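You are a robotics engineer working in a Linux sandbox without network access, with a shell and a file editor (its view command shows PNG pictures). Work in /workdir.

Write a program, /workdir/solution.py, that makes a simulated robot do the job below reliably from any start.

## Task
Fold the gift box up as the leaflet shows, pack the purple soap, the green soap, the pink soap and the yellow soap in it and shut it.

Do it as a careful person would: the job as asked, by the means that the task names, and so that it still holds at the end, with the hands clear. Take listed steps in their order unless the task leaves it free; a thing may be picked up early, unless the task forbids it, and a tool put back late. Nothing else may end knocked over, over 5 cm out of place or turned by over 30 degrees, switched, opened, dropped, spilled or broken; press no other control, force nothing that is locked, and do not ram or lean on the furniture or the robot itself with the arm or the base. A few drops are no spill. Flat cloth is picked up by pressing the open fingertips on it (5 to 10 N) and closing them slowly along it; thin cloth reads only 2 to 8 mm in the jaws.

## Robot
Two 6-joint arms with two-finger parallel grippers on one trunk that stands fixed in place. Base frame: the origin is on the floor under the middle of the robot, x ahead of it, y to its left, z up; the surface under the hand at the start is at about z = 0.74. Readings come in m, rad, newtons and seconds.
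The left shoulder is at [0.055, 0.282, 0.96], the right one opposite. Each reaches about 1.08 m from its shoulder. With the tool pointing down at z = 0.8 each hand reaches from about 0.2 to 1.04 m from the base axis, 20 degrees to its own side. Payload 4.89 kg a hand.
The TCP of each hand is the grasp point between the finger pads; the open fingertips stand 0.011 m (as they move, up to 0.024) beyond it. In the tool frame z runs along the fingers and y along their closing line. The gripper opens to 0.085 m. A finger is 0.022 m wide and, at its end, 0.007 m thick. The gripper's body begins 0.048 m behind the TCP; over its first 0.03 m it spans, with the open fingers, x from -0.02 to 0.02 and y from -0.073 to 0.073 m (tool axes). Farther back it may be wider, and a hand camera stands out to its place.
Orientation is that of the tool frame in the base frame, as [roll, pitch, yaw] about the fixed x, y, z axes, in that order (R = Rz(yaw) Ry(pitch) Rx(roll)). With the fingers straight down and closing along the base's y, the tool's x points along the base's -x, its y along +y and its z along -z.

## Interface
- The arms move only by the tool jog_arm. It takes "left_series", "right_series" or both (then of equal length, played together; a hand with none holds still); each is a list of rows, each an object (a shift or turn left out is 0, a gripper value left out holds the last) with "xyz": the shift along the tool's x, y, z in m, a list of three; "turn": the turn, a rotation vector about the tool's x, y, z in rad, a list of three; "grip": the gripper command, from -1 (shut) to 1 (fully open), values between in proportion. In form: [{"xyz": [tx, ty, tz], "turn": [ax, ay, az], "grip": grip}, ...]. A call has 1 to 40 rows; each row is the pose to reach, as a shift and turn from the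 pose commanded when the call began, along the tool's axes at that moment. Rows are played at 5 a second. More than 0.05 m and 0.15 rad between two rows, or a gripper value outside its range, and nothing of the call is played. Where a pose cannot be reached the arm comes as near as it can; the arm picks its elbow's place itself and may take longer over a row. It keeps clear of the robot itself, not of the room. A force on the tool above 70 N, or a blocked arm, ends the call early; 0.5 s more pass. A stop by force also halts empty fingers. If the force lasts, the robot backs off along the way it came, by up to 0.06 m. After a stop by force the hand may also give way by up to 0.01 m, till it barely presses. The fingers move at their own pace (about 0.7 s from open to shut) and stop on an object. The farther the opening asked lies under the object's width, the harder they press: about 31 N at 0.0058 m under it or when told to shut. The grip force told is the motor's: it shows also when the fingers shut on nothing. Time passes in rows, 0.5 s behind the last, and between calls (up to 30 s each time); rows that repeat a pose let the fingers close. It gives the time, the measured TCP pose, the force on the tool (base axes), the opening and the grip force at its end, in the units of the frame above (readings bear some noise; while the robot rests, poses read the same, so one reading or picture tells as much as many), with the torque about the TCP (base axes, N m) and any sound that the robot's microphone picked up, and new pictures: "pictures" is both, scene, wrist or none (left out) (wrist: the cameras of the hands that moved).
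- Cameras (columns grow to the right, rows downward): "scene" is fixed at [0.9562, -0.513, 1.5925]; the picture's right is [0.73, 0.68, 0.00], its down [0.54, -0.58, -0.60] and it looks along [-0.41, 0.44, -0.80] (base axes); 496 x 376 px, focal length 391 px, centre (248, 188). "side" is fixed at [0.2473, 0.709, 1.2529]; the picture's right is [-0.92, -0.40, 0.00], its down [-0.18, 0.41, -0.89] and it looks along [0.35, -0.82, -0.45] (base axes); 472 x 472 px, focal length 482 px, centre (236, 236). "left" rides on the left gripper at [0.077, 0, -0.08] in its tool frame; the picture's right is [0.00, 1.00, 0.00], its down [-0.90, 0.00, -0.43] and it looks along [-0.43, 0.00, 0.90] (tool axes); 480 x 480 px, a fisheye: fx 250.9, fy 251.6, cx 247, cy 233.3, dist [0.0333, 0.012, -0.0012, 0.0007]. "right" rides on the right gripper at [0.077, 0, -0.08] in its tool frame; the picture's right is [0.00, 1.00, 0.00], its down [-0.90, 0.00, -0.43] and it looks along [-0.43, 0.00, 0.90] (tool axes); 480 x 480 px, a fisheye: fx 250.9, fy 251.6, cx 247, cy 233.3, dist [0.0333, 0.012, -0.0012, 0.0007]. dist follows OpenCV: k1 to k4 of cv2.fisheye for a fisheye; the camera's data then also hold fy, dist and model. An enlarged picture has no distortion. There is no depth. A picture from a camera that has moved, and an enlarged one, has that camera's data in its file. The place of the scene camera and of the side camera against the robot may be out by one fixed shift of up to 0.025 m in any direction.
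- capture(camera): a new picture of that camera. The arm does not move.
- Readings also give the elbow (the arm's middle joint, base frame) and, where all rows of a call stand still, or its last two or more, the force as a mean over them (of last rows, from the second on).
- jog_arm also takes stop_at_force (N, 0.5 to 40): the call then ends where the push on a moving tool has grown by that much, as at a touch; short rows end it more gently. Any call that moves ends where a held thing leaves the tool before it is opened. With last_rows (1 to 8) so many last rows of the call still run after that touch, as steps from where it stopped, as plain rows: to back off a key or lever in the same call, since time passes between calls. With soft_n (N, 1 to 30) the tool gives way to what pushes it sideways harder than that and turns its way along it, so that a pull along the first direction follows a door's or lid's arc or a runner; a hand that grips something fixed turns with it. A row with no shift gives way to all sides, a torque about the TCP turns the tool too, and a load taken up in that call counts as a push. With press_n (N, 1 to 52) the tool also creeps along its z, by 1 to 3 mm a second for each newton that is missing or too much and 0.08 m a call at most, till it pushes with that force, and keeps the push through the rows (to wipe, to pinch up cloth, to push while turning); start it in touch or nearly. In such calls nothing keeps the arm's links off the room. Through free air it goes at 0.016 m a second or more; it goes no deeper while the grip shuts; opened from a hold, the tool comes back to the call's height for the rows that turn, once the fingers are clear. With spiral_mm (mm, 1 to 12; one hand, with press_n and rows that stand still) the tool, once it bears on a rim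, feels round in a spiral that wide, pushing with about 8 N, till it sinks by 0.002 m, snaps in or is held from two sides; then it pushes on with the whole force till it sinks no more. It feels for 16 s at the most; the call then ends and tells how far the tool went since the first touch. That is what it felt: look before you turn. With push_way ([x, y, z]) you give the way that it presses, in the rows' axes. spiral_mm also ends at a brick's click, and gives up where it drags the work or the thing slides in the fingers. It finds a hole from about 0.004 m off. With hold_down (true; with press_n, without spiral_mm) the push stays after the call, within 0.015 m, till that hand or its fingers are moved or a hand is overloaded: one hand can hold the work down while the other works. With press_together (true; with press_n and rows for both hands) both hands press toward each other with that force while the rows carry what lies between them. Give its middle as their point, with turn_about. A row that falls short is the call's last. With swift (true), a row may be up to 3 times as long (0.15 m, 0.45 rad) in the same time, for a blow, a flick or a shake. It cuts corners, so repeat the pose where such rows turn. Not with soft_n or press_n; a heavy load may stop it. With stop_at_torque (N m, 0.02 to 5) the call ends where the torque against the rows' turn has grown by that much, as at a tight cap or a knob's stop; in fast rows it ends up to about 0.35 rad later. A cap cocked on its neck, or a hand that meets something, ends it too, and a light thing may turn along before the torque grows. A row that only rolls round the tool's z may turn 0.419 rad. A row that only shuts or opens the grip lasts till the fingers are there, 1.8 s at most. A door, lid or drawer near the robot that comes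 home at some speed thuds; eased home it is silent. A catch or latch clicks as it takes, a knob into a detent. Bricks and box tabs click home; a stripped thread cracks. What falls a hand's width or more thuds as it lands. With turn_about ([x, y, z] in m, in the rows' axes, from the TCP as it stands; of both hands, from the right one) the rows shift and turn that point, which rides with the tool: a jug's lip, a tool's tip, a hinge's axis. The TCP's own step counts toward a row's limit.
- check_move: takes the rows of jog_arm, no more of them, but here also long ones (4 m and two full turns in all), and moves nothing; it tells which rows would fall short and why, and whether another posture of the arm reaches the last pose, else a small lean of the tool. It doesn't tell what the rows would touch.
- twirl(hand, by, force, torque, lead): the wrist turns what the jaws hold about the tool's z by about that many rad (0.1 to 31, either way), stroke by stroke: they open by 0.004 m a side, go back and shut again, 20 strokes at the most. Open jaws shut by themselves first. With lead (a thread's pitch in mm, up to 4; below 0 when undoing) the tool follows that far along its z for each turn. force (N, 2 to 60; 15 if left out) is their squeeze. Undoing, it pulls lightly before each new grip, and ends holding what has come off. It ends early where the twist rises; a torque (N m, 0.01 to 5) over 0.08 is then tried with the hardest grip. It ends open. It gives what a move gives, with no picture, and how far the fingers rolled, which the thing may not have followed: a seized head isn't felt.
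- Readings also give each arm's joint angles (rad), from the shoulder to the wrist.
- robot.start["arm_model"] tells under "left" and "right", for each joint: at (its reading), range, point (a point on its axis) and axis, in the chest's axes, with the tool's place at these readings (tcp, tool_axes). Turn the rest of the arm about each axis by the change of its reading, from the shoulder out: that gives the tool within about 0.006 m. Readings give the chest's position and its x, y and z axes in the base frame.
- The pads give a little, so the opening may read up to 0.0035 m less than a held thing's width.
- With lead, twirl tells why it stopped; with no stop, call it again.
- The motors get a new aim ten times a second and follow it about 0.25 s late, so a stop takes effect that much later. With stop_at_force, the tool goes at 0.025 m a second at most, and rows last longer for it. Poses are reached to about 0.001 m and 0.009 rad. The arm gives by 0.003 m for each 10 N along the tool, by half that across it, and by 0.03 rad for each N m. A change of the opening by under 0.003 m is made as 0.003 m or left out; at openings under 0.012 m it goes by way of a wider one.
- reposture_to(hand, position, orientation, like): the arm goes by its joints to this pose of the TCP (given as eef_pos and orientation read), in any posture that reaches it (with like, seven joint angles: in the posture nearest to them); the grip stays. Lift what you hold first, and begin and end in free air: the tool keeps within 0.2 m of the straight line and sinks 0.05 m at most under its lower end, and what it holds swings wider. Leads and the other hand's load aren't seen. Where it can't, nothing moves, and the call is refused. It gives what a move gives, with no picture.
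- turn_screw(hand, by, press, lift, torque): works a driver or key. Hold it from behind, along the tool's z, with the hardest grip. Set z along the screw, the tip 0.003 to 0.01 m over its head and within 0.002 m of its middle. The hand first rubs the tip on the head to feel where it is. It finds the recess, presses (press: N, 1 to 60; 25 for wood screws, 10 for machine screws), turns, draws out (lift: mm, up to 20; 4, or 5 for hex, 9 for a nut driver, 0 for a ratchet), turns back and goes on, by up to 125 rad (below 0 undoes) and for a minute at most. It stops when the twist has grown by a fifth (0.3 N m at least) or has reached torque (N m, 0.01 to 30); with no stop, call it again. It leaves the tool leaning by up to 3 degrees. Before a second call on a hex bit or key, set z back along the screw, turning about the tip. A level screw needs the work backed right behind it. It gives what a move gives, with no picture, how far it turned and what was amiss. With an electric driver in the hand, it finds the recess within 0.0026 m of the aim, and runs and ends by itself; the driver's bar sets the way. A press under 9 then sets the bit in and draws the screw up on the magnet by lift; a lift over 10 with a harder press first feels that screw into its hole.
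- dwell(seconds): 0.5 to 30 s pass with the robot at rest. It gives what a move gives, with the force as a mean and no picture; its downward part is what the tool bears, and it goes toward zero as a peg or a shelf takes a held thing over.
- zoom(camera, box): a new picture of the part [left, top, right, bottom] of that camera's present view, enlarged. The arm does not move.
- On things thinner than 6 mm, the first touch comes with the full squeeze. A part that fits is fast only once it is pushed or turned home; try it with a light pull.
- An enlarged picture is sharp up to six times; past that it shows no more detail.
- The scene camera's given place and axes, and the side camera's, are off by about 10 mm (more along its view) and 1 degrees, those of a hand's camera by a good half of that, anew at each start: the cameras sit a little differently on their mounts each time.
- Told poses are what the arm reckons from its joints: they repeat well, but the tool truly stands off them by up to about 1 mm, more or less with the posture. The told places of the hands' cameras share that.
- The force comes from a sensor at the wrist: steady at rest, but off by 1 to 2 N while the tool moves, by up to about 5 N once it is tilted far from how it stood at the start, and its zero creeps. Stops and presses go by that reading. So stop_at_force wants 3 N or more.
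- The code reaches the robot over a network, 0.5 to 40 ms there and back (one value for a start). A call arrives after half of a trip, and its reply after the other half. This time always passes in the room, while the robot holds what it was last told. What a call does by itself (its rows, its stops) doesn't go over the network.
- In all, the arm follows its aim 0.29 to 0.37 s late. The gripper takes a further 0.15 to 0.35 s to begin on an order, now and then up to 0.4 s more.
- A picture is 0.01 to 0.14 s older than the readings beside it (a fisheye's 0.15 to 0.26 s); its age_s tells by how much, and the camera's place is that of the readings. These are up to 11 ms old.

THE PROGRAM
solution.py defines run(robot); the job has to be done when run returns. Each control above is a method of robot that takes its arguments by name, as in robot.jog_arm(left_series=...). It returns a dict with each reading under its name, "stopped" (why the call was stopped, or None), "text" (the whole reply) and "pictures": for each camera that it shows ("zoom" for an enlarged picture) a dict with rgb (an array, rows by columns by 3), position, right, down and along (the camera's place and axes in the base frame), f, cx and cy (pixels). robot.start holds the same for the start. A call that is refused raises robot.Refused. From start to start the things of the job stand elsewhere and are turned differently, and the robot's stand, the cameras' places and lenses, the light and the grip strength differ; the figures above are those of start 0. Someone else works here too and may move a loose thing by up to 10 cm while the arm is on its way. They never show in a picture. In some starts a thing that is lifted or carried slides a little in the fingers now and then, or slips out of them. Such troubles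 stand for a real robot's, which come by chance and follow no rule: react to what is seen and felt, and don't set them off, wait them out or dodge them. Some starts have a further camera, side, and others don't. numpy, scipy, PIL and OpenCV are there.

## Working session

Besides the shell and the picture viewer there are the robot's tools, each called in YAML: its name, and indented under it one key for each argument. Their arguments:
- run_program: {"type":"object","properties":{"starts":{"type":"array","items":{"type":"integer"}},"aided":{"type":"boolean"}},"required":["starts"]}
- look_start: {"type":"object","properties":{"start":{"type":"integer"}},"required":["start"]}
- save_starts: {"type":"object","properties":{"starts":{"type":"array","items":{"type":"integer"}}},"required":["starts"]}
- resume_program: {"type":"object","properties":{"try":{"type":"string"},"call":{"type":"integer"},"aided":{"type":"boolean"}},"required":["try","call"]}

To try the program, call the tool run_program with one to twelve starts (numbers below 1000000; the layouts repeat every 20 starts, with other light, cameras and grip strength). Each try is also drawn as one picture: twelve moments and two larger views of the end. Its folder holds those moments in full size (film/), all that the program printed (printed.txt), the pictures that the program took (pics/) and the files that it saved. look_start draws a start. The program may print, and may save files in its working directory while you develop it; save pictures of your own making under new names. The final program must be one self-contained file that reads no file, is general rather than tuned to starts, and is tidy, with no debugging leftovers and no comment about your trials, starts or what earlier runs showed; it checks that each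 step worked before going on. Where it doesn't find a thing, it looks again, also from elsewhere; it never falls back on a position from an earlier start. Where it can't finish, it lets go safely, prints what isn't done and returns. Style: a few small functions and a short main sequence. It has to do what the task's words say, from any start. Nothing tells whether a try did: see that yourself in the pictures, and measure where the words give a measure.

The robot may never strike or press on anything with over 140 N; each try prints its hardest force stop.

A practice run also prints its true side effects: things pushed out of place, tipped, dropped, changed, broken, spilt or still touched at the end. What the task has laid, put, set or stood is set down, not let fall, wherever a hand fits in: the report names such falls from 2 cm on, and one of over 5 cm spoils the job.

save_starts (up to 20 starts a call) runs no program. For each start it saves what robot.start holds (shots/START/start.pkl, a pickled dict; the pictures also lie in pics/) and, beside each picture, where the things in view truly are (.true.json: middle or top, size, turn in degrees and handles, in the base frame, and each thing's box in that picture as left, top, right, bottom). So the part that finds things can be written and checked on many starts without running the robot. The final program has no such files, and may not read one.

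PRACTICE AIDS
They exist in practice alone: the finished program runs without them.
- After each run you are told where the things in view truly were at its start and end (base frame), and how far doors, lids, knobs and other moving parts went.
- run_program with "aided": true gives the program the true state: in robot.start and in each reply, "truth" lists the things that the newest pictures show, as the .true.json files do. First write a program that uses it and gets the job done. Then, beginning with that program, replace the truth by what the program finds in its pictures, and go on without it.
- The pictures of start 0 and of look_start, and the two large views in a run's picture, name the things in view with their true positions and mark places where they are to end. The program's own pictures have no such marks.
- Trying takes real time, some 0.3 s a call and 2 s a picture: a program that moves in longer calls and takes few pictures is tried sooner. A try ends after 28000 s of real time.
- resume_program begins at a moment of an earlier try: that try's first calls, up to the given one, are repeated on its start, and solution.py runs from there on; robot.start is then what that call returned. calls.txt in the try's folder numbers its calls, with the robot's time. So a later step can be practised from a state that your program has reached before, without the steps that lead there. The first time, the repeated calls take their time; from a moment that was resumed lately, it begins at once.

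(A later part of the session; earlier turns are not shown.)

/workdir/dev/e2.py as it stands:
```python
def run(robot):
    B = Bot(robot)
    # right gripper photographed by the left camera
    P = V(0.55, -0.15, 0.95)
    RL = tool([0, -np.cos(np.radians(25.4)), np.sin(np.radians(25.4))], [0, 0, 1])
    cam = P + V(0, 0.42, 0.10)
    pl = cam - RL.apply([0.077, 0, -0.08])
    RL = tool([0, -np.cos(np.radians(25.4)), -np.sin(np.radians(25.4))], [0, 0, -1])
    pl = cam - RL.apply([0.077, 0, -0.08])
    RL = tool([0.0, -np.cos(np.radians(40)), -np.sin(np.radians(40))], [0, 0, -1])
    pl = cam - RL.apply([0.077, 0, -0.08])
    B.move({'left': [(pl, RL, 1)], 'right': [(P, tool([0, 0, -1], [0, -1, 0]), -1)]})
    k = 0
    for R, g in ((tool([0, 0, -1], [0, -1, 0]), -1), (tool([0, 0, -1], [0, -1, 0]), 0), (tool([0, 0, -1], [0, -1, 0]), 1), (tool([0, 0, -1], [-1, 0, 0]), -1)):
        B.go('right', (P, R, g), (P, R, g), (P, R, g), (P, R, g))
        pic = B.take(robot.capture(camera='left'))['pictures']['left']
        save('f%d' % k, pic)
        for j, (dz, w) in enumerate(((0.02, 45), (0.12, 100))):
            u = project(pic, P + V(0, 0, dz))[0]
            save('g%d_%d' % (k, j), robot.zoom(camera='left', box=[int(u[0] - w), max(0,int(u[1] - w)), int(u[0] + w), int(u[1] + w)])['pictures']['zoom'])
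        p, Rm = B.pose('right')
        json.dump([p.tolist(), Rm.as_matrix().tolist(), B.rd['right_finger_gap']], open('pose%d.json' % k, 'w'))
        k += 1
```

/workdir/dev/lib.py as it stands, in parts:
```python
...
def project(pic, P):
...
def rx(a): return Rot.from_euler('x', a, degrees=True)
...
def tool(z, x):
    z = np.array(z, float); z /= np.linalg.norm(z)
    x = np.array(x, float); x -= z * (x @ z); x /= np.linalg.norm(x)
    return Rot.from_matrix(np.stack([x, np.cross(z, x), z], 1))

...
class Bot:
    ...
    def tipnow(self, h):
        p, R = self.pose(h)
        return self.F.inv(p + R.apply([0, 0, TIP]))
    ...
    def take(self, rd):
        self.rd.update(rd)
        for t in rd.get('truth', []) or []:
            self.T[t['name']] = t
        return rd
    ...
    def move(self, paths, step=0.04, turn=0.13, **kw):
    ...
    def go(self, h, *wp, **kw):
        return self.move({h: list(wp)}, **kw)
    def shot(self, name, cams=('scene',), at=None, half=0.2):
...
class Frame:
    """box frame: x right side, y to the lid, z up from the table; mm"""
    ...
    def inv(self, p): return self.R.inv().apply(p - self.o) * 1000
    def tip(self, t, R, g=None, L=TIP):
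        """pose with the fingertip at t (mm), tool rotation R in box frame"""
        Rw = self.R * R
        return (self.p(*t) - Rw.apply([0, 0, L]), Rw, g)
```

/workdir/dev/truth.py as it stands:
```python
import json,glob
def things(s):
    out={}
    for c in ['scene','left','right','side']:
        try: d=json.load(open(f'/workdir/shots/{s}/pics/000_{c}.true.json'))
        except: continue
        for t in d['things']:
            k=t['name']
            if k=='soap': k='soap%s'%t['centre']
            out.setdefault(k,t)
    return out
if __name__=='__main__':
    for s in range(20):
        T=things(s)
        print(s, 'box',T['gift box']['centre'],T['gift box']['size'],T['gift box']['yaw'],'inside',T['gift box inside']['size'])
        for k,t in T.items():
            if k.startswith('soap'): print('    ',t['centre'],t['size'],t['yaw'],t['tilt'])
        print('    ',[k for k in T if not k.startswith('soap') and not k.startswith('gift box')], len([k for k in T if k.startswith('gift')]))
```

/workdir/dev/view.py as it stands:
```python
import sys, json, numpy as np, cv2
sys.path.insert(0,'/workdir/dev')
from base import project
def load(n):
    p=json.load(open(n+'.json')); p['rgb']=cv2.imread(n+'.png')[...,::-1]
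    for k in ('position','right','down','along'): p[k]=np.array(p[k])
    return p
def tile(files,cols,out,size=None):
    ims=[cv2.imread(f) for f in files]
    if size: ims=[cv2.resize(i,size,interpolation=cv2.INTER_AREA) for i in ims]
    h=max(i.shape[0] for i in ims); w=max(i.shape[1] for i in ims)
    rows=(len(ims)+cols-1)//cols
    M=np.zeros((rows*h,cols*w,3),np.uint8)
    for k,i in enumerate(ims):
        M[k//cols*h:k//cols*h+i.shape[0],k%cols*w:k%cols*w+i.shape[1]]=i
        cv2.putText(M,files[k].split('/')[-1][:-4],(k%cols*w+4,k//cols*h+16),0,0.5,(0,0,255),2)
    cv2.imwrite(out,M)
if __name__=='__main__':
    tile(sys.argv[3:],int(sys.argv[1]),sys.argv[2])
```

```bash
cd /workdir && d=$(ls -d runs/* | tail -1); cat $d/log.txt
```

```text
  7.2 hold l tip [-50.3 -29.6   6.3] F [ 6.1 -0.6 24.2] gap 0.0  
   v00 s  box [0.63, -0.003, 0.741] -175.0 tilt 0
 13.2 edge y 3 r tip [143.3   0.2   0.6] F [ 2.6  0.9 -0.2] gap 0.0  
     4: dz 3.0 card 3.0 (3.3) F 3.1 -1.0 | 8: dz 6.3 card 6.3 (7.0) F 3.0 -0.9 | 11: dz 9.0 card 8.9 (9.8) F 3.4 -1.3 | 14: dz 12.4 card 0.0 (0.0) F -0.5 -0.3
   v01 s  box [0.631, -0.003, 0.741] -175.0 tilt 0
 24.9 edge y 5 r tip [143.1  -0.3   0.4] F [ 4.4 -0.2  0.7] gap 0.0  
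     4: dz 2.5 card 2.7 (3.0) F 4.6 -0.1 | 8: dz 5.7 card 5.9 (6.5) F 4.6 -0.6 | 11: dz 8.5 card 8.7 (9.6) F 3.8 -1.2 | 14: dz 11.0 card 10.8 (12.0) F 3.6 -1.8
   v02 s  box [0.632, -0.003, 0.741] -175.0 tilt 0
 36.7 edge y 8 r tip [142.6   0.5   0.4] F [7.4 2.  0.9] gap 0.0  
     4: dz 2.2 card 2.4 (2.6) F 8.2 -0.1 | 8: dz 5.8 card 6.1 (6.7) F 6.0 -0.4 | 11: dz 8.3 card 8.3 (9.2) F 7.1 -0.3 | 14: dz 11.2 card 11.3 (12.6) F 6.5 -1.0
   v03 s  box [0.633, -0.003, 0.741] -175.0 tilt 0
 48.7 edge y+ 6 r tip [143.2  -0.7   0.3] F [ 5.6 -0.3  0.7] gap 0.0  
     4: dz 3.2 card 2.6 (2.9) F 6.4 -0.5 | 8: dz 7.3 card 6.5 (7.2) F 6.3 -0.1 | 11: dz 10.4 card 8.9 (9.9) F 6.2 -0.7 | 14: dz 12.6 card 11.1 (12.3) F 6.4 -0.3
   v04 s  box [0.633, -0.003, 0.741] -175.0 tilt 0
 61.1 edge y- 6 r tip [142.6   0.4   0.5] F [ 5.7 -0.1  0.8] gap 0.0  
     4: dz 2.5 card 3.0 (3.3) F 3.4 -0.4 | 8: dz 5.6 card 6.7 (7.4) F 4.9 -0.6 | 11: dz 7.5 card 8.6 (9.5) F 3.4 -0.8 | 14: dz 10.2 card 11.5 (12.8) F 4.3 -1.0
   v05 s  box [0.633, -0.003, 0.741] -174.0 tilt 0
 73.4 edge yc 6 r tip [141.4  -0.2   1.9] F [2.2 0.4 4.8] gap 0.0  
     4: dz 1.8 card -0.0 (-0.0) F 0.0 -0.1
   v06 s  box [0.633, -0.003, 0.741] -174.0 tilt 0
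 83.2 edge pad 5 r tip [108.6   0.2  -2.2] F [ 5.3 -0.8  0.9] gap 55.7  
     4: dz 3.0 card 2.8 (3.1) F 5.1 -0.2 | 8: dz 6.9 card 6.9 (7.6) F 4.3 -0.2 | 11: dz 8.4 card 8.9 (9.9) F 5.0 -0.4 | 14: dz 11.4 card 11.4 (12.7) F 5.2 -0.8
   v07 s  box [0.634, -0.003, 0.741] -174.0 tilt 0
 95.1 edge pad 8 r tip [109.2  -0.   -2.3] F [8.  0.7 2.3] gap 56.0  
     4: dz 2.4 card 2.7 (3.0) F 7.9 -0.2 | 8: dz 6.6 card 6.7 (7.4) F 6.9 -0.6 | 11: dz 8.8 card 9.0 (10.0) F 6.7 -0.6 | 14: dz 11.1 card 11.3 (12.5) F 7.3 -0.4
   v08 s  box [0.634, -0.003, 0.741] -174.0 tilt 0
107.3 edge pad+ 8 r tip [109.1  -0.2  -2.7] F [9.  0.5 2.4] gap 56.4  
     4: dz 1.7 card 3.6 (4.0) F 8.4 0.6 | 8: dz 3.9 card 7.7 (8.5) F 9.0 2.1 | 11: dz 5.4 card 10.6 (11.8) F 9.3 2.5 | 14: dz 6.7 card 13.1 (14.6) F 8.0 4.0
   v09 s  box [0.634, -0.003, 0.741] -174.0 tilt 0
121.5 edge x 4 r tip [148.6   0.5   0.4] F [3.2 0.5 0.4] gap 0.0  
     4: dz 2.2 card 2.4 (2.6) F 4.8 -0.5 | 8: dz 5.9 card 6.0 (6.6) F 3.6 -0.6 | 11: dz 9.4 card 0.4 (0.4) F 0.3 -0.4
   v10 s  box [0.634, -0.003, 0.741] -174.0 tilt 0
131.9 edge x+ 6 r tip [148.5   0.3   0.1] F [6.8 2.  1.2] gap 0.0  
     4: dz 4.2 card 3.4 (3.7) F 5.6 -0.4 | 8: dz 7.8 card 6.2 (6.8) F 6.2 -0.7 | 11: dz 11.7 card 9.3 (10.3) F 6.7 -0.7 | 14: dz 15.2 card -0.0 (-0.0) F -0.4 -0.6
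```

```bash
cd /workdir && cat > dev/e1.py <<'E'
def run(robot):
    B = Bot(robot)
    b = B.T['gift box']; F = B.F = Frame(b['centre'], b['yaw'])
    st = B.st
    RL = rx(30) * tool([0, 0, -1], [0, -1, 0])
    RX = tool([0, 0, -1], [1, 0, 0]); RY = tool([0, 0, -1], [0, 1, 0])
    B.move({'left': [F.tip((-50, -30, 120), RL, -1), F.tip((-50, -30, 15), RL, -1)], 'right': [F.tip((160, 0, 120), RY, -1), F.tip((150, 0, 8), RY, -1)]})
    B.go('left', F.tip((-50, -30, -5), RL), stop_at_force=4)
    rd = B.take(robot.jog_arm(left_series=[{}] * 6, press_n=25, hold_down=True, push_way=RL.inv().apply([0,0,-1]).tolist())); st('left', 'hold')
    RR = RY
    way = RR.inv().apply([-1, 0, 0]).tolist()
    B.go('right', F.tip((150, 0, -5), RR), stop_at_force=3, step=0.002); st('right', 'touch')
    B.take(robot.jog_arm(right_series=[{}] * 12, press_n=7, push_way=way)); st('right', 'edge')
    L = 51
    last = 0
    for seg in ((3, 6, 9, 12, 15), (18, 21, 24, 27, 30), (34, 38, 42), (46, 50, 55)):
        x1, _, z1 = B.tipnow('right'); a0 = np.radians(last)
        wp = [F.tip((x1 - L * (np.cos(a0) - np.cos(a)), 0, z1 + L * (np.sin(a) - np.sin(a0))), RR) for a in np.radians(seg)]
        last = seg[-1]
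        B.go('right', *wp); st('right', 'arc')
        B.shot('c', ('right',))
    B.go('right', F.tip((140, 0, 42), RR), F.tip((160, 0, 40), RR), F.tip((165, 0, 10), RX))
    B.shot('c', ('right',))
    if B.T['gift box right side']['now'] < 10: return
    RR = RX
    def at(a, r=36):
        a = np.radians(a)
        return F.tip((86 + r * np.cos(a) + 12, 0, max(3.5, 1 + r * np.sin(a) + 1)), RR)
    B.go('right', *[F.tip((86 + 11 + 50 * np.cos(a), 0, 50 * np.sin(a) - 14), RR) for a in np.radians((20, 30, 40, 50, 60, 75))], at(90), step=0.005)
    for top, wait in ((90, 0), (90, 15), (120, 0), (140, 0), (160, 0), (170, 0), (180, 0), (180, 10)):
        B.go('right', *[at(a) for a in range(90, top + 1, 10)], step=0.01); st('right', 'push')
        if wait: B.take(robot.dwell(seconds=wait))
        B.shot('d', ('right',))
        B.go('right', *[at(a) for a in range(top, 89, -10)], F.tip((140, 0, 37), RR), step=0.01)
        B.shot('e', ('right',))
    B.take(robot.dwell(seconds=30)); B.shot('d', ('right',))
E
cat dev/lib.py dev/e1.py > solution.py
```

```text
(no output)
```

run_program:
  starts: [14]
  aided: true

```text
start 14: the program ran to its end; ended at 128 s after 52 calls; force stops 0; side effects: gift box is still touched; picture: runs/012_start14/film.png
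truly, at the start (base frame, m): gift box middle [0.63, -0.003, 0.741], turned -175.0 degrees; soap middle [0.632, 0.318, 0.75], turned -167.0 degrees; gift box inside top [0.63, -0.004, 0.742], turned -175.0 degrees; soap middle [0.743, 0.394, 0.75], turned -17.0 degrees; soap middle [0.758, -0.332, 0.75], turned 34.0 degrees; soap middle [0.61, -0.435, 0.75], turned -143.0 degrees; gift box inner wall middle [0.616, 0.158, 0.741], turned to -0.0 degrees (shut 90.0, open 0.0); gift box lid flap middle [0.656, -0.308, 0.741], turned to 0.0 degrees (shut 90.0, open 0.0); gift box wall top middle [0.618, 0.131, 0.741], turned to -0.0 degrees (shut 90.0, open 0.0); gift box front wall middle [0.621, 0.102, 0.741], turned to -0.0 degrees (shut 90.0, open 0.0); gift box right front ear middle [0.509, 0.094, 0.741], turned to -0.0 degrees (shut 90.0, open 0.0); gift box lid middle [0.648, -0.21, 0.741], turned to 0.0 degrees (shut 90.0, open 0.0); gift box right lid wing middle [0.545, -0.222, 0.741], turned to 0.0 degrees (shut 90.0, open 0.0); gift box left front ear middle [0.732, 0.113, 0.741], turned to -0.0 degrees (shut 90.0, open 0.0); gift box left lid wing middle [0.75, -0.205, 0.741], turned to 0.0 degrees (shut 90.0, open 0.0); gift box back wall middle [0.639, -0.108, 0.741], turned to -0.0 degrees (shut 90.0, open 0.0)
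truly, at the end (base frame, m): gift box middle [0.632, -0.003, 0.741], turned -175.0 degrees; soap middle [0.632, 0.318, 0.75], turned -167.0 degrees; gift box inside top [0.632, -0.004, 0.742], turned -175.0 degrees; soap middle [0.743, 0.394, 0.75], turned -17.0 degrees; soap middle [0.758, -0.332, 0.75], turned 34.0 degrees; soap middle [0.61, -0.435, 0.75], turned -143.0 degrees; gift box right side middle [0.55, -0.01, 0.767], turned to 98.4 degrees (shut 90.0, open 0.0); gift box left side middle [0.744, 0.007, 0.741], turned to 0.0 degrees (shut 90.0, open 0.0); gift box front wall middle [0.623, 0.103, 0.741], turned to 0.0 degrees (shut 90.0, open 0.0); gift box left front ear middle [0.734, 0.113, 0.741], turned to 0.0 degrees (shut 90.0, open 0.0); gift box right back ear middle [0.539, -0.108, 0.769], turned to -47.0 degrees (shut 90.0, open 0.0); gift box right front ear middle [0.52, 0.085, 0.77], turned to -46.8 degrees (shut 90.0, open 0.0); gift box wall top middle [0.62, 0.131, 0.741], turned to -0.0 degrees (shut 90.0, open 0.0); gift box inner wall middle [0.618, 0.159, 0.741], turned to -0.0 degrees (shut 90.0, open 0.0); gift box back wall middle [0.642, -0.108, 0.741], turned to 0.0 degrees (shut 90.0, open 0.0); gift box left back ear middle [0.753, -0.097, 0.741], turned to 0.0 degrees (shut 90.0, open 0.0)
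truly, parts that move: gift box inner wall turns from 90 (shut) to 0 (open) degrees: -0 at the start, -0 to -0 on the way, -0 at the end; gift box lid flap turns from 90 (shut) to 0 (open) degrees: 0 at the start, 0 to 0 on the way, 0 at the end; gift box wall top turns from 90 (shut) to 0 (open) degrees: -0 at the start, -0 to -0 on the way, -0 at the end; gift box front wall turns from 90 (shut) to 0 (open) degrees: -0 at the start, -0 to -0 on the way, 0 at the end; gift box right front ear turns from 90 (shut) to 0 (open) degrees: -0 at the start, -82 to -0 on the way, -46.8 at the end; gift box lid turns from 90 (shut) to 0 (open) degrees: 0 at the start, 0 to 0 on the way, 0 at the end; gift box right lid wing turns from 90 (shut) to 0 (open) degrees: 0 at the start, 0 to 0 on the way, 0 at the end; gift box left front ear turns from 90 (shut) to 0 (open) degrees: -0 at the start, -0 to -0 on the way, 0 at the end
```

```bash
cd /workdir && d=$(ls -d runs/* | tail -1); cat $d/log.txt
```

```text
  7.2 hold l tip [-50.3 -29.5   6.4] F [ 6.6 -0.9 25.5] gap 0.0  
  9.0 touch r tip [150.6  -0.3   0.1] F [-0.4  0.3  0.1] gap 0.0 stopped in row 7 (right hand): the force on the tool changed by as muc 
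 12.1 edge r tip [142.    0.1   0.5] F [6.  1.2 0.7] gap 0.0  
 13.8 arc r tip [140.1   0.4  11.8] F [ 5.5  1.4 -1. ] gap 0.0  
   v00 c RS=13 box [0.631, -0.003, 0.741] -175.0 tilt 0
 15.5 arc r tip [135.2  -0.1  24.9] F [ 4.7 -0.2  0.1] gap 0.0  
   v01 c RS=28.4 box [0.631, -0.003, 0.741] -175.0 tilt 0
 16.9 arc r tip [128.7  -0.   34. ] F [5.  1.1 0.8] gap 0.0  
   v02 c RS=40.8 box [0.631, -0.003, 0.741] -175.0 tilt 0
 18.2 arc r tip [119.4  -0.1  42.6] F [4.2 1.5 2.4] gap 0.0  
   v03 c RS=54.5 box [0.631, -0.003, 0.741] -175.0 tilt 0
   v04 c RS=23.3 box [0.631, -0.003, 0.741] -175.0 tilt 0
 27.4 push r tip [98.5 -0.2 38.4] F [ 1.2 -0.7 -0.6] gap 0.0  
   v05 d RS=87.5 box [0.632, -0.003, 0.741] -175.0 tilt 0
   v06 e RS=44.8 box [0.632, -0.003, 0.741] -175.0 tilt 0
 31.1 push r tip [97.9 -0.  38.2] F [ 1.2  0.7 -0.2] gap 0.0  
   v07 d RS=87.9 box [0.632, -0.003, 0.741] -175.0 tilt 0
   v08 e RS=50.5 box [0.632, -0.003, 0.741] -175.0 tilt 0
 50.9 push r tip [81.  -0.3 33.6] F [1.8 0.9 1.5] gap 0.0  
   v09 d RS=115.4 box [0.632, -0.003, 0.741] -175.0 tilt 0
   v10 e RS=57.9 box [0.632, -0.003, 0.741] -175.0 tilt 0
 56.1 push r tip [70.2 -0.3 25.4] F [1.  0.3 2.1] gap 0.0  
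   v11 d RS=137.1 box [0.632, -0.003, 0.741] -175.0 tilt 0
   v12 e RS=69.8 box [0.632, -0.003, 0.741] -175.0 tilt 0
 62.2 push r tip [65.6  0.1 19.5] F [ 8.4  1.4 13.3] gap 0.0  
   v13 d RBE=-22.1 RFE=-22.1 RS=149.4 box [0.632, -0.003, 0.741] -175.0 tilt 0
   v14 e RBE=-15 RFE=-15 RS=79 box [0.632, -0.003, 0.741] -175.0 tilt 0
 68.9 push r tip [63.5 -0.8 15.7] F [ 6.8  2.7 17.4] gap 0.0  
   v15 d RBE=-45.5 RFE=-45.6 RS=156.3 box [0.632, -0.003, 0.741] -175.0 tilt 0
   v16 e RBE=-36.4 RFE=-33.7 RS=86 box [0.632, -0.003, 0.741] -175.0 tilt 0
 76.0 push r tip [62.3 -0.4 10.8] F [ 6.3  1.6 18.1] gap 0.0  
   v17 d RBE=-81.3 RFE=-74.8 RS=164.4 box [0.632, -0.003, 0.741] -175.0 tilt 0
   v18 e RBE=-40.7 RFE=-38.3 RS=91.5 box [0.632, -0.003, 0.741] -175.0 tilt 0
 83.2 push r tip [62.3 -0.5 10.6] F [ 6.5  1.4 18.2] gap 0.0  
   v19 d RBE=-82 RFE=-82 RS=164.9 box [0.632, -0.003, 0.741] -175.0 tilt 0
   v20 e RBE=-47 RFE=-46.9 RS=98.4 box [0.632, -0.003, 0.741] -175.0 tilt 0
   v21 d RBE=-47 RFE=-46.8 RS=98.4 box [0.632, -0.003, 0.741] -175.0 tilt 0
```

```bash
cd /workdir
python3 - <<'E'
import sys,pickle; sys.path.insert(0,'/workdir/dev')
from view import *
from truth import things
out=[]
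for s in range(20):
    st=pickle.load(open(f'shots/{s}/start.pkl','rb'))
    ys=np.arange(0.75,-0.75,-0.004); xs=np.arange(1.3,0.2,-0.004)
    Y,X=np.meshgrid(ys,xs); P=np.stack([X,Y,0*X+0.74],-1)
    O=np.zeros(X.shape+(3,),np.uint8)
    for c in ('scene','side','left','right'):
        p=st['pictures'][c]; q=project(p,P.reshape(-1,3)).reshape(*X.shape,2).astype(np.float32)
        im=cv2.remap(p['rgb'],q[...,0],q[...,1],cv2.INTER_LINEAR)
        m=(q[...,0]>1)&(q[...,1]>1)&(q[...,0]<p['rgb'].shape[1]-2)&(q[...,1]<p['rgb'].shape[0]-2)&(im.max(-1)>70)
        if c=='left': m&=(Y>0)&(q[...,1]<270)
        if c=='right': m&=(Y<=0)&(q[...,1]<270)
        if c=='side': m&=O.max(-1)==0
        O[m]=im[m]
    O=np.ascontiguousarray(O[...,::-1])
    for x in (0.4,0.6,0.8,1.0): cv2.line(O,(0,int((1.3-x)/0.004)),(12,int((1.3-x)/0.004)),(0,0,255))
    cv2.putText(O,str(s),(15,25),0,0.8,(0,0,255),2)
    out.append(O)
cv2.imwrite('dev/t.png',np.vstack([np.hstack(out[i:i+5]) for i in range(0,20,5)]))
E
```

```text
(no output)
```

View /workdir/dev/t.png

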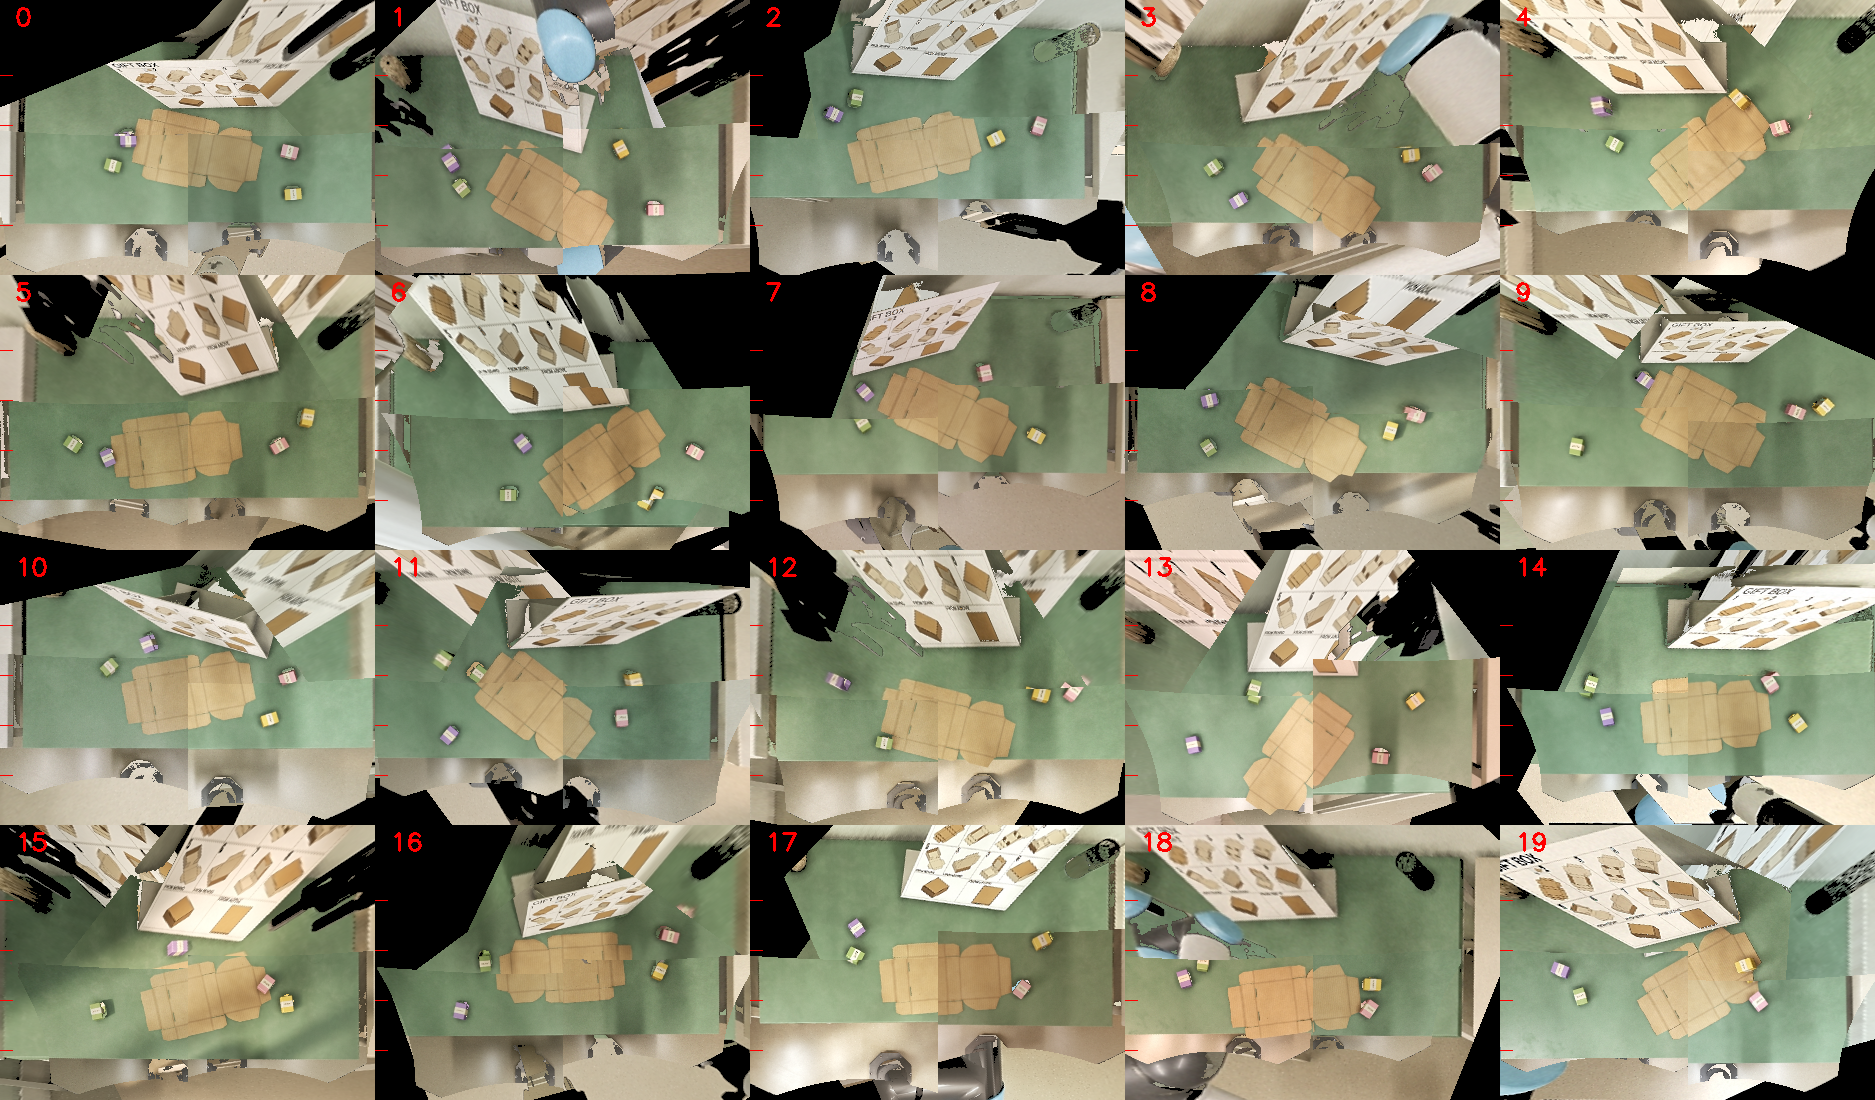

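```bash
cd /workdir
cat > dev/motion.py <<'E'
import numpy as np
import cv2
from scipy.optimize import least_squares
from scipy.spatial.transform import Rotation as Rot

TABLE = 0.74
TIP = 24.0
U, V, UP = np.eye(3)


class Failed(Exception):
    """A step that could not be done."""


def vec(*values):
    return np.array(values, float)


def sind(angle):
    return np.sin(np.radians(angle))


def cosd(angle):
    return np.cos(np.radians(angle))


def tool_axes(z, x):
    z = z / np.linalg.norm(z)
    x = x - z * (x @ z)
    x = x / np.linalg.norm(x)
    return Rot.from_matrix(np.stack([x, np.cross(z, x), z], 1))


def grip_for(opening):
    return float(np.clip(opening / 42.5 - 1, -1, 1))


class Frame:
    """Millimetres on the table: u across the box (toward the robot), v toward the lid, z up."""

    def __init__(self, x, y, heading, z=TABLE):
        v = vec(cosd(heading), sind(heading), 0)
        u = np.cross(v, UP)
        self.heading = heading
        self.origin = vec(x, y, z)
        self.axes = np.stack([u if u[0] <= 0 else -u, v, UP], 1)

    def world(self, points):
        return self.origin + np.asarray(points, float) @ self.axes.T / 1000

    def local(self, points):
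        return (points - self.origin) @ self.axes * 1000

    def pose(self, tip, camera, lean=(0, 0, 0), opening=None):
        """The hand with its shut fingertips at tip, its camera toward camera, leaning by lean (degrees)."""
        lean = np.asarray(lean, float)
        angle = np.linalg.norm(lean)
        back = UP * cosd(angle) + lean * sind(angle) / max(angle, 1e-9)
        rot = tool_axes(-self.axes @ back, self.axes @ camera)
        return self.world(tip) - rot.apply([0, 0, TIP / 1000]), rot, opening


class Arms:
    """Moves the hands through poses given in the base frame and keeps the newest readings."""

    def __init__(self, robot):
        self.robot = robot
        self.now = dict(robot.start)

    def call(self, name, **arguments):
        reply = getattr(self.robot, name)(**arguments)
        self.now.update(reply)
        return reply

    def pose(self, hand):
        return vec(*self.now[hand + '_eef_pos']), Rot.from_euler('xyz', self.now[hand + '_orientation'])

    def tip(self, hand):
        position, rot = self.pose(hand)
        return position + rot.apply([0, 0, TIP / 1000])

    def force(self, hand):
        return vec(*self.now[hand + '_contact_force'])

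    def gap(self, hand):
        return 1000 * self.now[hand + '_finger_gap']

    def rows(self, paths, step):
        last = {hand: self.pose(hand) for hand in paths}
        rows = {hand: [] for hand in paths}
        for i in range(max(map(len, paths.values()))):
            goal = {hand: path[min(i, len(path) - 1)] for hand, path in paths.items()}
            turn = {hand: (last[hand][1].inv() * goal[hand][1]).as_rotvec() for hand in paths}
            count = 1 + int(max(max(np.linalg.norm(goal[hand][0] - last[hand][0]) * 1000 / step,
                                    np.linalg.norm(turn[hand]) / 0.14) for hand in paths))
            for hand, (position, rot) in last.items():
                rows[hand] += [(position + (goal[hand][0] - position) * k, rot * Rot.from_rotvec(turn[hand] * k),
                                goal[hand][2]) for k in np.arange(1, count + 1) / count]
            last = {hand: pose[:2] for hand, pose in goal.items()}
        return rows

    def move(self, paths, step=40, **options):
        """Plays a list of poses for each hand, step mm a row at most; tells why it stopped, if it did."""
        rows = self.rows(paths, step)
        base = {hand: self.pose(hand) for hand in paths}
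        while any(rows.values()):
            count = min(40, *(next((i for i, row in enumerate(rows[hand]) if (base[hand][1].inv() * row[1]).magnitude() > 2.6),
                                   len(rows[hand])) for hand in rows))
            series = {}
            for hand, (origin, axes) in base.items():
                series[hand + '_series'] = [
                    dict(xyz=axes.inv().apply(position - origin).tolist(), turn=(axes.inv() * rot).as_rotvec().tolist(),
                         **({} if opening is None else {'grip': grip_for(opening)}))
                    for position, rot, opening in rows[hand][:count]]
            stopped = self.call('jog_arm', **series, **options)['stopped']
            if stopped:
                return stopped
            base = {hand: rows[hand][count - 1][:2] for hand in rows}
            rows = {hand: rows[hand][count:] for hand in rows}
        return None

    def go(self, hand, *poses, **options):
        return self.move({hand: poses}, **options)

    def shift(self, hand, *offsets, opening=None, **options):
        position, rot = self.pose(hand)
        return self.go(hand, *[(position + offset / 1000, rot, opening) for offset in offsets], **options)

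    def press(self, hand, way, newtons, rows, **options):
        way = self.pose(hand)[1].inv().apply(way).tolist()
        self.call('jog_arm', **{hand + '_series': [{}] * rows}, press_n=newtons, push_way=way, **options)

    def grip(self, hand, opening):
        self.call('jog_arm', **{hand + '_series': [{'grip': grip_for(opening)}]})

    def wait(self, seconds):
        while seconds >= 0.5:
            self.call('dwell', seconds=float(min(seconds, 30)))
            seconds -= 30
E
cat > dev/debug.py <<'E'

import json
LOG = open('log.txt', 'w', buffering=1)
np.set_printoptions(suppress=True, linewidth=200)
TRUTH = {}
STATE = {'n': 0, 'calls': 0}
def log(*a): print(*a, file=LOG)
def save(name, pic):
    cv2.imwrite(name + '.png', pic['rgb'][..., ::-1])
    json.dump({k: (v.tolist() if hasattr(v, 'tolist') else v) for k, v in pic.items() if k != 'rgb'}, open(name + '.json', 'w'))
def take(rd):
    for t in rd.get('truth', []) or []:
        TRUTH[t['name']] = dict(t, t=rd.get('t'))
_call = Arms.call
def call(self, name, **a):
    rd = _call(self, name, **a); STATE['calls'] += 1
    rd.setdefault('t', self.now['t']); take(rd)
    for l in rd['text'].split('\n'):
        if any(w in l for w in ('sound', 'click', 'thud', 'short', 'crack')): log('      !! #%d %s' % (STATE['calls'], l[:160]))
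    if rd['stopped'] and 'as much as was asked' not in rd['stopped']: log('      !! #%d %s' % (STATE['calls'], rd['stopped'][:160]))
    return rd
Arms.call = call
def angles(t=None):
    ab = lambda k: ''.join(w[0] for w in k[9:].split()).upper() if k not in ('gift box lid flap', 'gift box lid') else k[9:].split()[-1]
    b = TRUTH.get('gift box', {})
    return ' '.join('%s=%g%s' % (ab(k), round(v['now']), '' if t is None or v['t'] == t else '?') for k, v in sorted(TRUTH.items()) if 'now' in v and abs(v['now']) > 0.6) + ' | %s %s t%s' % (b.get('centre'), b.get('yaw'), b.get('tilt'))
def st(arms, box, h, tag=''):
    log('#%d %5.1f' % (STATE['calls'], arms.now['t']), tag, h[0], 'tip', np.round(box.local(arms.tip(h)), 1), 'F', np.round(arms.force(h) @ box.axes, 1), 'gap %.1f' % arms.gap(h))
def shot(arms, tag, *cams):
    t0 = arms.now['t']
    for c in cams:
        rd = arms.call('capture', camera=c)
        save('v%02d_%s' % (STATE['n'], c), rd['pictures'][c])
    for v in TRUTH.values():
        if v['t'] is not None and v['t'] >= t0: v['t'] = t0
    log('   v%02d' % STATE['n'], tag, angles(t0)); STATE['n'] += 1
def true_box():
    b = TRUTH['gift box']
    return Frame(b['centre'][0], b['centre'][1], b['yaw'] + 90)
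E
cat > dev/fold.py <<'E'


def hold_down(arms, box, hand, u, v, side, lean=30):
    """Pins the card to the table at (u, v) with the shut fingertips, the hand leaning to its side."""
    def at(z):
        return box.pose(vec(u, v, z), side, side * lean, 0)
    arms.go(hand, at(130), at(14))
    arms.go(hand, at(-4), stop_at_force=4)
    arms.press(hand, -UP, 25, 6, hold_down=True)


def retire(arms, box, hand, side):
    """Takes the hand up and out of the way, to its own side."""
    tip = box.local(arms.tip(hand))
    arms.shift(hand, UP * max(20, 130 - tip[2]))


def lift_edge(arms, box, hand, hinge, out, length, camera, top=55, give=1.0):
    """Drags the edge of a flat panel up by friction, with the back of a finger, so that it stays raised."""
    def at(reach, z):
        return box.pose(hinge + out * reach + UP * z, camera, opening=0)
    arms.go(hand, at(length + 13, 90), at(length + 13, 6))
    arms.go(hand, at(length + 13, -5), step=2, stop_at_force=3)
    arms.press(hand, -box.axes @ out, 7, 12)
    st(arms, box, hand, 'edge')
    def arc(angle):
        radius = length - give * min(1, angle / 15)
        return box.axes @ (out * (radius * cosd(angle) - length) + UP * radius * sind(angle))
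    arms.shift(hand, *[arc(a) for a in np.linspace(0, top, 19)[1:]], step=8)
    st(arms, box, hand, 'arc')
    shot(arms, 'arc', hand)
    arms.go(hand, at(length + 20, length * sind(top)))


def finger_at(angle, length):
    """Where the shut fingertips stand (reach from the hinge, height) to bear on a panel at this angle."""
    if angle <= 90:
        return length * cosd(angle) + 13.3, max(2, length * sind(angle) - 19)
    radius = length - 14
    corner = (12.5, 6) if angle < 136 else (6.3, 0)
    return radius * cosd(angle) + 0.8 * sind(angle) + corner[0], 0.8 + radius * sind(angle) - 0.8 * cosd(angle) - corner[1]


def fold_over(arms, box, hand, hinge, out, length, camera, start, top, seconds):
    def at(reach, z):
        return box.pose(hinge + out * reach + UP * z, camera, opening=0)
    sweep = [at(*finger_at(a, length)) for a in np.linspace(start, top, 1 + int((top - start) / 8))]
    arms.go(hand, at(length + 20, finger_at(start, length)[1]), *sweep, step=12)
    st(arms, box, hand, 'over')
    shot(arms, 'over', hand)
    arms.wait(seconds)
    back = [at(*finger_at(a, length)) for a in np.linspace(top, 90, 5)]
    arms.go(hand, *back, at(45, length - 10), at(45, 95), step=15)


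def fold_ear(arms, box, hand, su, sv, top, seconds):
    hinge = vec(86 * su, 77 * sv, 14)
    def at(angle, z=0):
        along, normal = vec(-su * sind(angle), sv * cosd(angle), 0), vec(su * cosd(angle), sv * sind(angle), 0)
        half = max(11 * abs(normal[1]) + 6.3 * abs(normal[0]), 7 * abs(normal[1]) + 12.5 * abs(normal[0]))
        return box.pose(hinge + 38 * along + (half + 0.8) * normal + UP * z, V * sv, opening=0)
    arms.go(hand, at(-35, 75), at(-35))
    arms.go(hand, *[at(a) for a in np.linspace(-20, top, 16)], step=12)
    st(arms, box, hand, 'ear')
    shot(arms, 'ear', hand)
    arms.wait(seconds)
    arms.go(hand, *[at(a) for a in np.linspace(top, 60, 8)], at(60, 75), step=20)
E
cat > dev/e3.py <<'E'
def run(robot):
    arms = Arms(robot); take(robot.start)
    box = true_box(); front, back = 'left', 'right'
    arms.move({front: [box.pose(vec(0, -60, 200), -V, -V * 30, 0)], back: [box.pose(vec(100, 90, 200), V, opening=0)]})
    hold_down(arms, box, front, 0, -15, -V); st(arms, box, front, 'hold')
    for su in (1, -1):
        hinge = vec(86 * su, 15, 0)
        lift_edge(arms, box, back, hinge, U * su, 52, V)
        fold_over(arms, box, back, hinge, U * su, 52, V, 20, 140, 25)
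        shot(arms, 'side', back)
        arms.go(back, box.pose(vec(110 * su, 60, 100), V))
    for su in (-1, 1):
        fold_ear(arms, box, back, su, 1, 160, 3)
        shot(arms, 'ear done', back)
    arms.go(back, box.pose(vec(0, 150, 170), V, V * 30))
    retire(arms, box, front, -V)
    arms.go(front, box.pose(vec(0, -140, 170), -V))
    shot(arms, 'swap', front); box = true_box()
    hold_down(arms, box, back, 0, 15, V); st(arms, box, back, 'hold')
    for su in (-1, 1):
        fold_ear(arms, box, front, su, -1, 160, 3)
        shot(arms, 'ear done', front)
    arms.go(front, box.pose(vec(0, -200, 100), U))
    shot(arms, 'ears', front, back, 'scene', 'side')
    lift_edge(arms, box, front, vec(0, -79.5, 0), -V, 107, U, 50, 5)
    shot(arms, 'front', front, back)
E
cat > dev/build.sh <<'E'
#!/bin/bash
cd /workdir/dev; cat "$@" > ../solution.py; python3 -m py_compile ../solution.py
E
cat > dev/last.sh <<'E'
#!/bin/bash
cd /workdir; d=$(ls -d runs/* | tail -1); echo $d; cat $d/log.txt; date
E
chmod +x dev/*.sh; dev/build.sh motion.py debug.py fold.py e3.py
```

```text
(no output)
```

run_program:
  starts: [14]
  aided: true

```text
start 14: the program ran to its end; ended at 180 s after 72 calls; force stops 0; side effects: gift box is still touched; picture: runs/013_start14/film.png
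truly, at the start (base frame, m): gift box middle [0.63, -0.003, 0.741], turned -175.0 degrees; soap middle [0.632, 0.318, 0.75], turned -167.0 degrees; gift box inside top [0.63, -0.004, 0.742], turned -175.0 degrees; soap middle [0.743, 0.394, 0.75], turned -17.0 degrees; soap middle [0.758, -0.332, 0.75], turned 34.0 degrees; soap middle [0.61, -0.435, 0.75], turned -143.0 degrees; gift box inner wall middle [0.616, 0.158, 0.741], turned to -0.0 degrees (shut 90.0, open 0.0); gift box lid flap middle [0.656, -0.308, 0.741], turned to 0.0 degrees (shut 90.0, open 0.0); gift box wall top middle [0.618, 0.131, 0.741], turned to -0.0 degrees (shut 90.0, open 0.0); gift box front wall middle [0.621, 0.102, 0.741], turned to -0.0 degrees (shut 90.0, open 0.0); gift box right front ear middle [0.509, 0.094, 0.741], turned to -0.0 degrees (shut 90.0, open 0.0); gift box lid middle [0.648, -0.21, 0.741], turned to 0.0 degrees (shut 90.0, open 0.0); gift box right lid wing middle [0.545, -0.222, 0.741], turned to 0.0 degrees (shut 90.0, open 0.0); gift box left front ear middle [0.732, 0.113, 0.741], turned to -0.0 degrees (shut 90.0, open 0.0); gift box left lid wing middle [0.75, -0.205, 0.741], turned to 0.0 degrees (shut 90.0, open 0.0); gift box back wall middle [0.639, -0.108, 0.741], turned to -0.0 degrees (shut 90.0, open 0.0)
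truly, at the end (base frame, m): gift box middle [0.633, -0.003, 0.741], turned -174.0 degrees; soap middle [0.632, 0.318, 0.75], turned -167.0 degrees; gift box inside top [0.634, -0.004, 0.742], turned -174.0 degrees; soap middle [0.743, 0.394, 0.75], turned -17.0 degrees; soap middle [0.758, -0.332, 0.75], turned 34.0 degrees; soap middle [0.61, -0.435, 0.75], turned -143.0 degrees; gift box right back ear middle [0.576, -0.086, 0.773], turned to 90.7 degrees (shut 90.0, open 0.0); gift box back wall middle [0.644, -0.108, 0.741], turned to 0.0 degrees (shut 90.0, open 0.0); gift box right side middle [0.541, -0.012, 0.766], turned to 75.5 degrees (shut 90.0, open 0.0); gift box inner wall middle [0.617, 0.159, 0.741], turned to -0.0 degrees (shut 90.0, open 0.0); gift box left side middle [0.745, 0.009, 0.741], turned to 0.0 degrees (shut 90.0, open 0.0); gift box right front ear middle [0.562, 0.069, 0.773], turned to 87.4 degrees (shut 90.0, open 0.0); gift box wall top middle [0.62, 0.131, 0.741], turned to -0.0 degrees (shut 90.0, open 0.0); gift box front wall middle [0.623, 0.103, 0.741], turned to -0.0 degrees (shut 90.0, open 0.0); gift box left back ear middle [0.755, -0.096, 0.741], turned to 0.0 degrees (shut 90.0, open 0.0); gift box left front ear middle [0.734, 0.114, 0.741], turned to 0.0 degrees (shut 90.0, open 0.0)
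truly, parts that move: gift box inner wall turns from 90 (shut) to 0 (open) degrees: -0 at the start, -0 to -0 on the way, -0 at the end; gift box lid flap turns from 90 (shut) to 0 (open) degrees: 0 at the start, 0 to 0 on the way, 0 at the end; gift box wall top turns from 90 (shut) to 0 (open) degrees: -0 at the start, -0 to -0 on the way, -0 at the end; gift box front wall turns from 90 (shut) to 0 (open) degrees: -0 at the start, -0 to -0 on the way, -0 at the end; gift box right front ear turns from 90 (shut) to 0 (open) degrees: -0 at the start, -0 to 152.7 on the way, 87.4 at the end; gift box lid turns from 90 (shut) to 0 (open) degrees: 0 at the start, 0 to 0 on the way, -0 at the end; gift box right lid wing turns from 90 (shut) to 0 (open) degrees: 0 at the start, 0 to 0 on the way, 0 at the end; gift box left front ear turns from 90 (shut) to 0 (open) degrees: -0 at the start, -0 to -0 on the way, 0 at the end
```

```bash
/workdir/dev/last.sh
```

```text
runs/013_start14
#4   8.1 hold l tip [ -0.2 -15.7   6.3] F [ 5.5 -0.2 24.4] gap 0.0
#7  14.9 edge r tip [140.7  15.6   0.3] F [ 5.4 -0.5  0.7] gap 0.0
#8  19.2 arc r tip [117.9  15.7  42.8] F [4.8 0.8 2.7] gap 0.0
   v00 arc RS=55 | [0.632, -0.003, 0.741] -175.0 t0
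#11  25.1 over r tip [64.1 14.8 25.2] F [2.1 0.4 0. ] gap 0.0
   v01 over RS=136 | [0.632, -0.003, 0.741] -175.0 t0
   v02 side RS=81 | [0.633, -0.003, 0.741] -175.0 t0
#19  62.3 edge r tip [-140.3   15.5    2.4] F [-2.2  0.4  2.6] gap 0.0
#20  66.5 arc r tip [-117.3   15.2   42.1] F [-0.6 -0.   0.3] gap 0.0
   v03 arc RS=81 | [0.633, -0.003, 0.741] -175.0 t0
#23  72.4 over r tip [-63.9  15.2  25.5] F [-0.5  0.1  0. ] gap 0.0
   v04 over RS=81 | [0.633, -0.003, 0.741] -175.0 t0
   v05 side RS=81 | [0.633, -0.003, 0.741] -175.0 t0
#30 107.6 ear r tip [-59.3  45.4  14.9] F [-0.2 -0.1  0. ] gap 0.0
   v06 ear RS=81 | [0.633, -0.003, 0.741] -175.0 t0
   v07 ear done RS=81 | [0.633, -0.003, 0.741] -175.0 t0
#36 120.3 ear r tip [59.  47.  13.4] F [-1.   0.3  0.2] gap 0.0
   v08 ear RBE=159 RS=78 | [0.633, -0.003, 0.741] -175.0 t0
   v09 ear done RBE=91 RS=75 | [0.633, -0.003, 0.741] -175.0 t0
   v10 swap RBE=91 RS=75? | [0.632, -0.003, 0.741] -175.0 t0
#47 138.8 hold r tip [-0.3 15.   7.5] F [ 6.  -0.7 24.9] gap 0.0
#49 144.6 ear l tip [-58.4 -46.3  13.9] F [-0.4 -0.5 -0.3] gap 0.0
   v11 ear RBE=91 RS=75 | [0.633, -0.003, 0.741] -174.0 t0
   v12 ear done RBE=91 RS=75 | [0.633, -0.003, 0.741] -174.0 t0
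#55 158.2 ear l tip [ 57.9 -46.4  14.5] F [-0.9 -0.6 -0.2] gap 0.0
   v13 ear RBE=91 RFE=153 RS=76 | [0.633, -0.003, 0.741] -174.0 t0
   v14 ear done RBE=91 RFE=87 RS=76 | [0.633, -0.003, 0.741] -174.0 t0
   v15 ears RBE=91 RFE=87 RS=76 | [0.633, -0.003, 0.741] -174.0 t0
#67 174.5 edge l tip [  -0.3 -188.9    1.2] F [ 0.1 -3.1  3.4] gap 0.0
#68 178.8 arc l tip [  -0.4 -147.4   78. ] F [ 0.1 -0.3 -0.9] gap 0.0
   v16 arc RBE=91 RFE=87 RS=76 | [0.633, -0.003, 0.741] -174.0 t0
   v17 front RBE=91 RFE=87 RS=76 | [0.633, -0.003, 0.741] -174.0 t0
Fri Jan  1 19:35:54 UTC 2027
```

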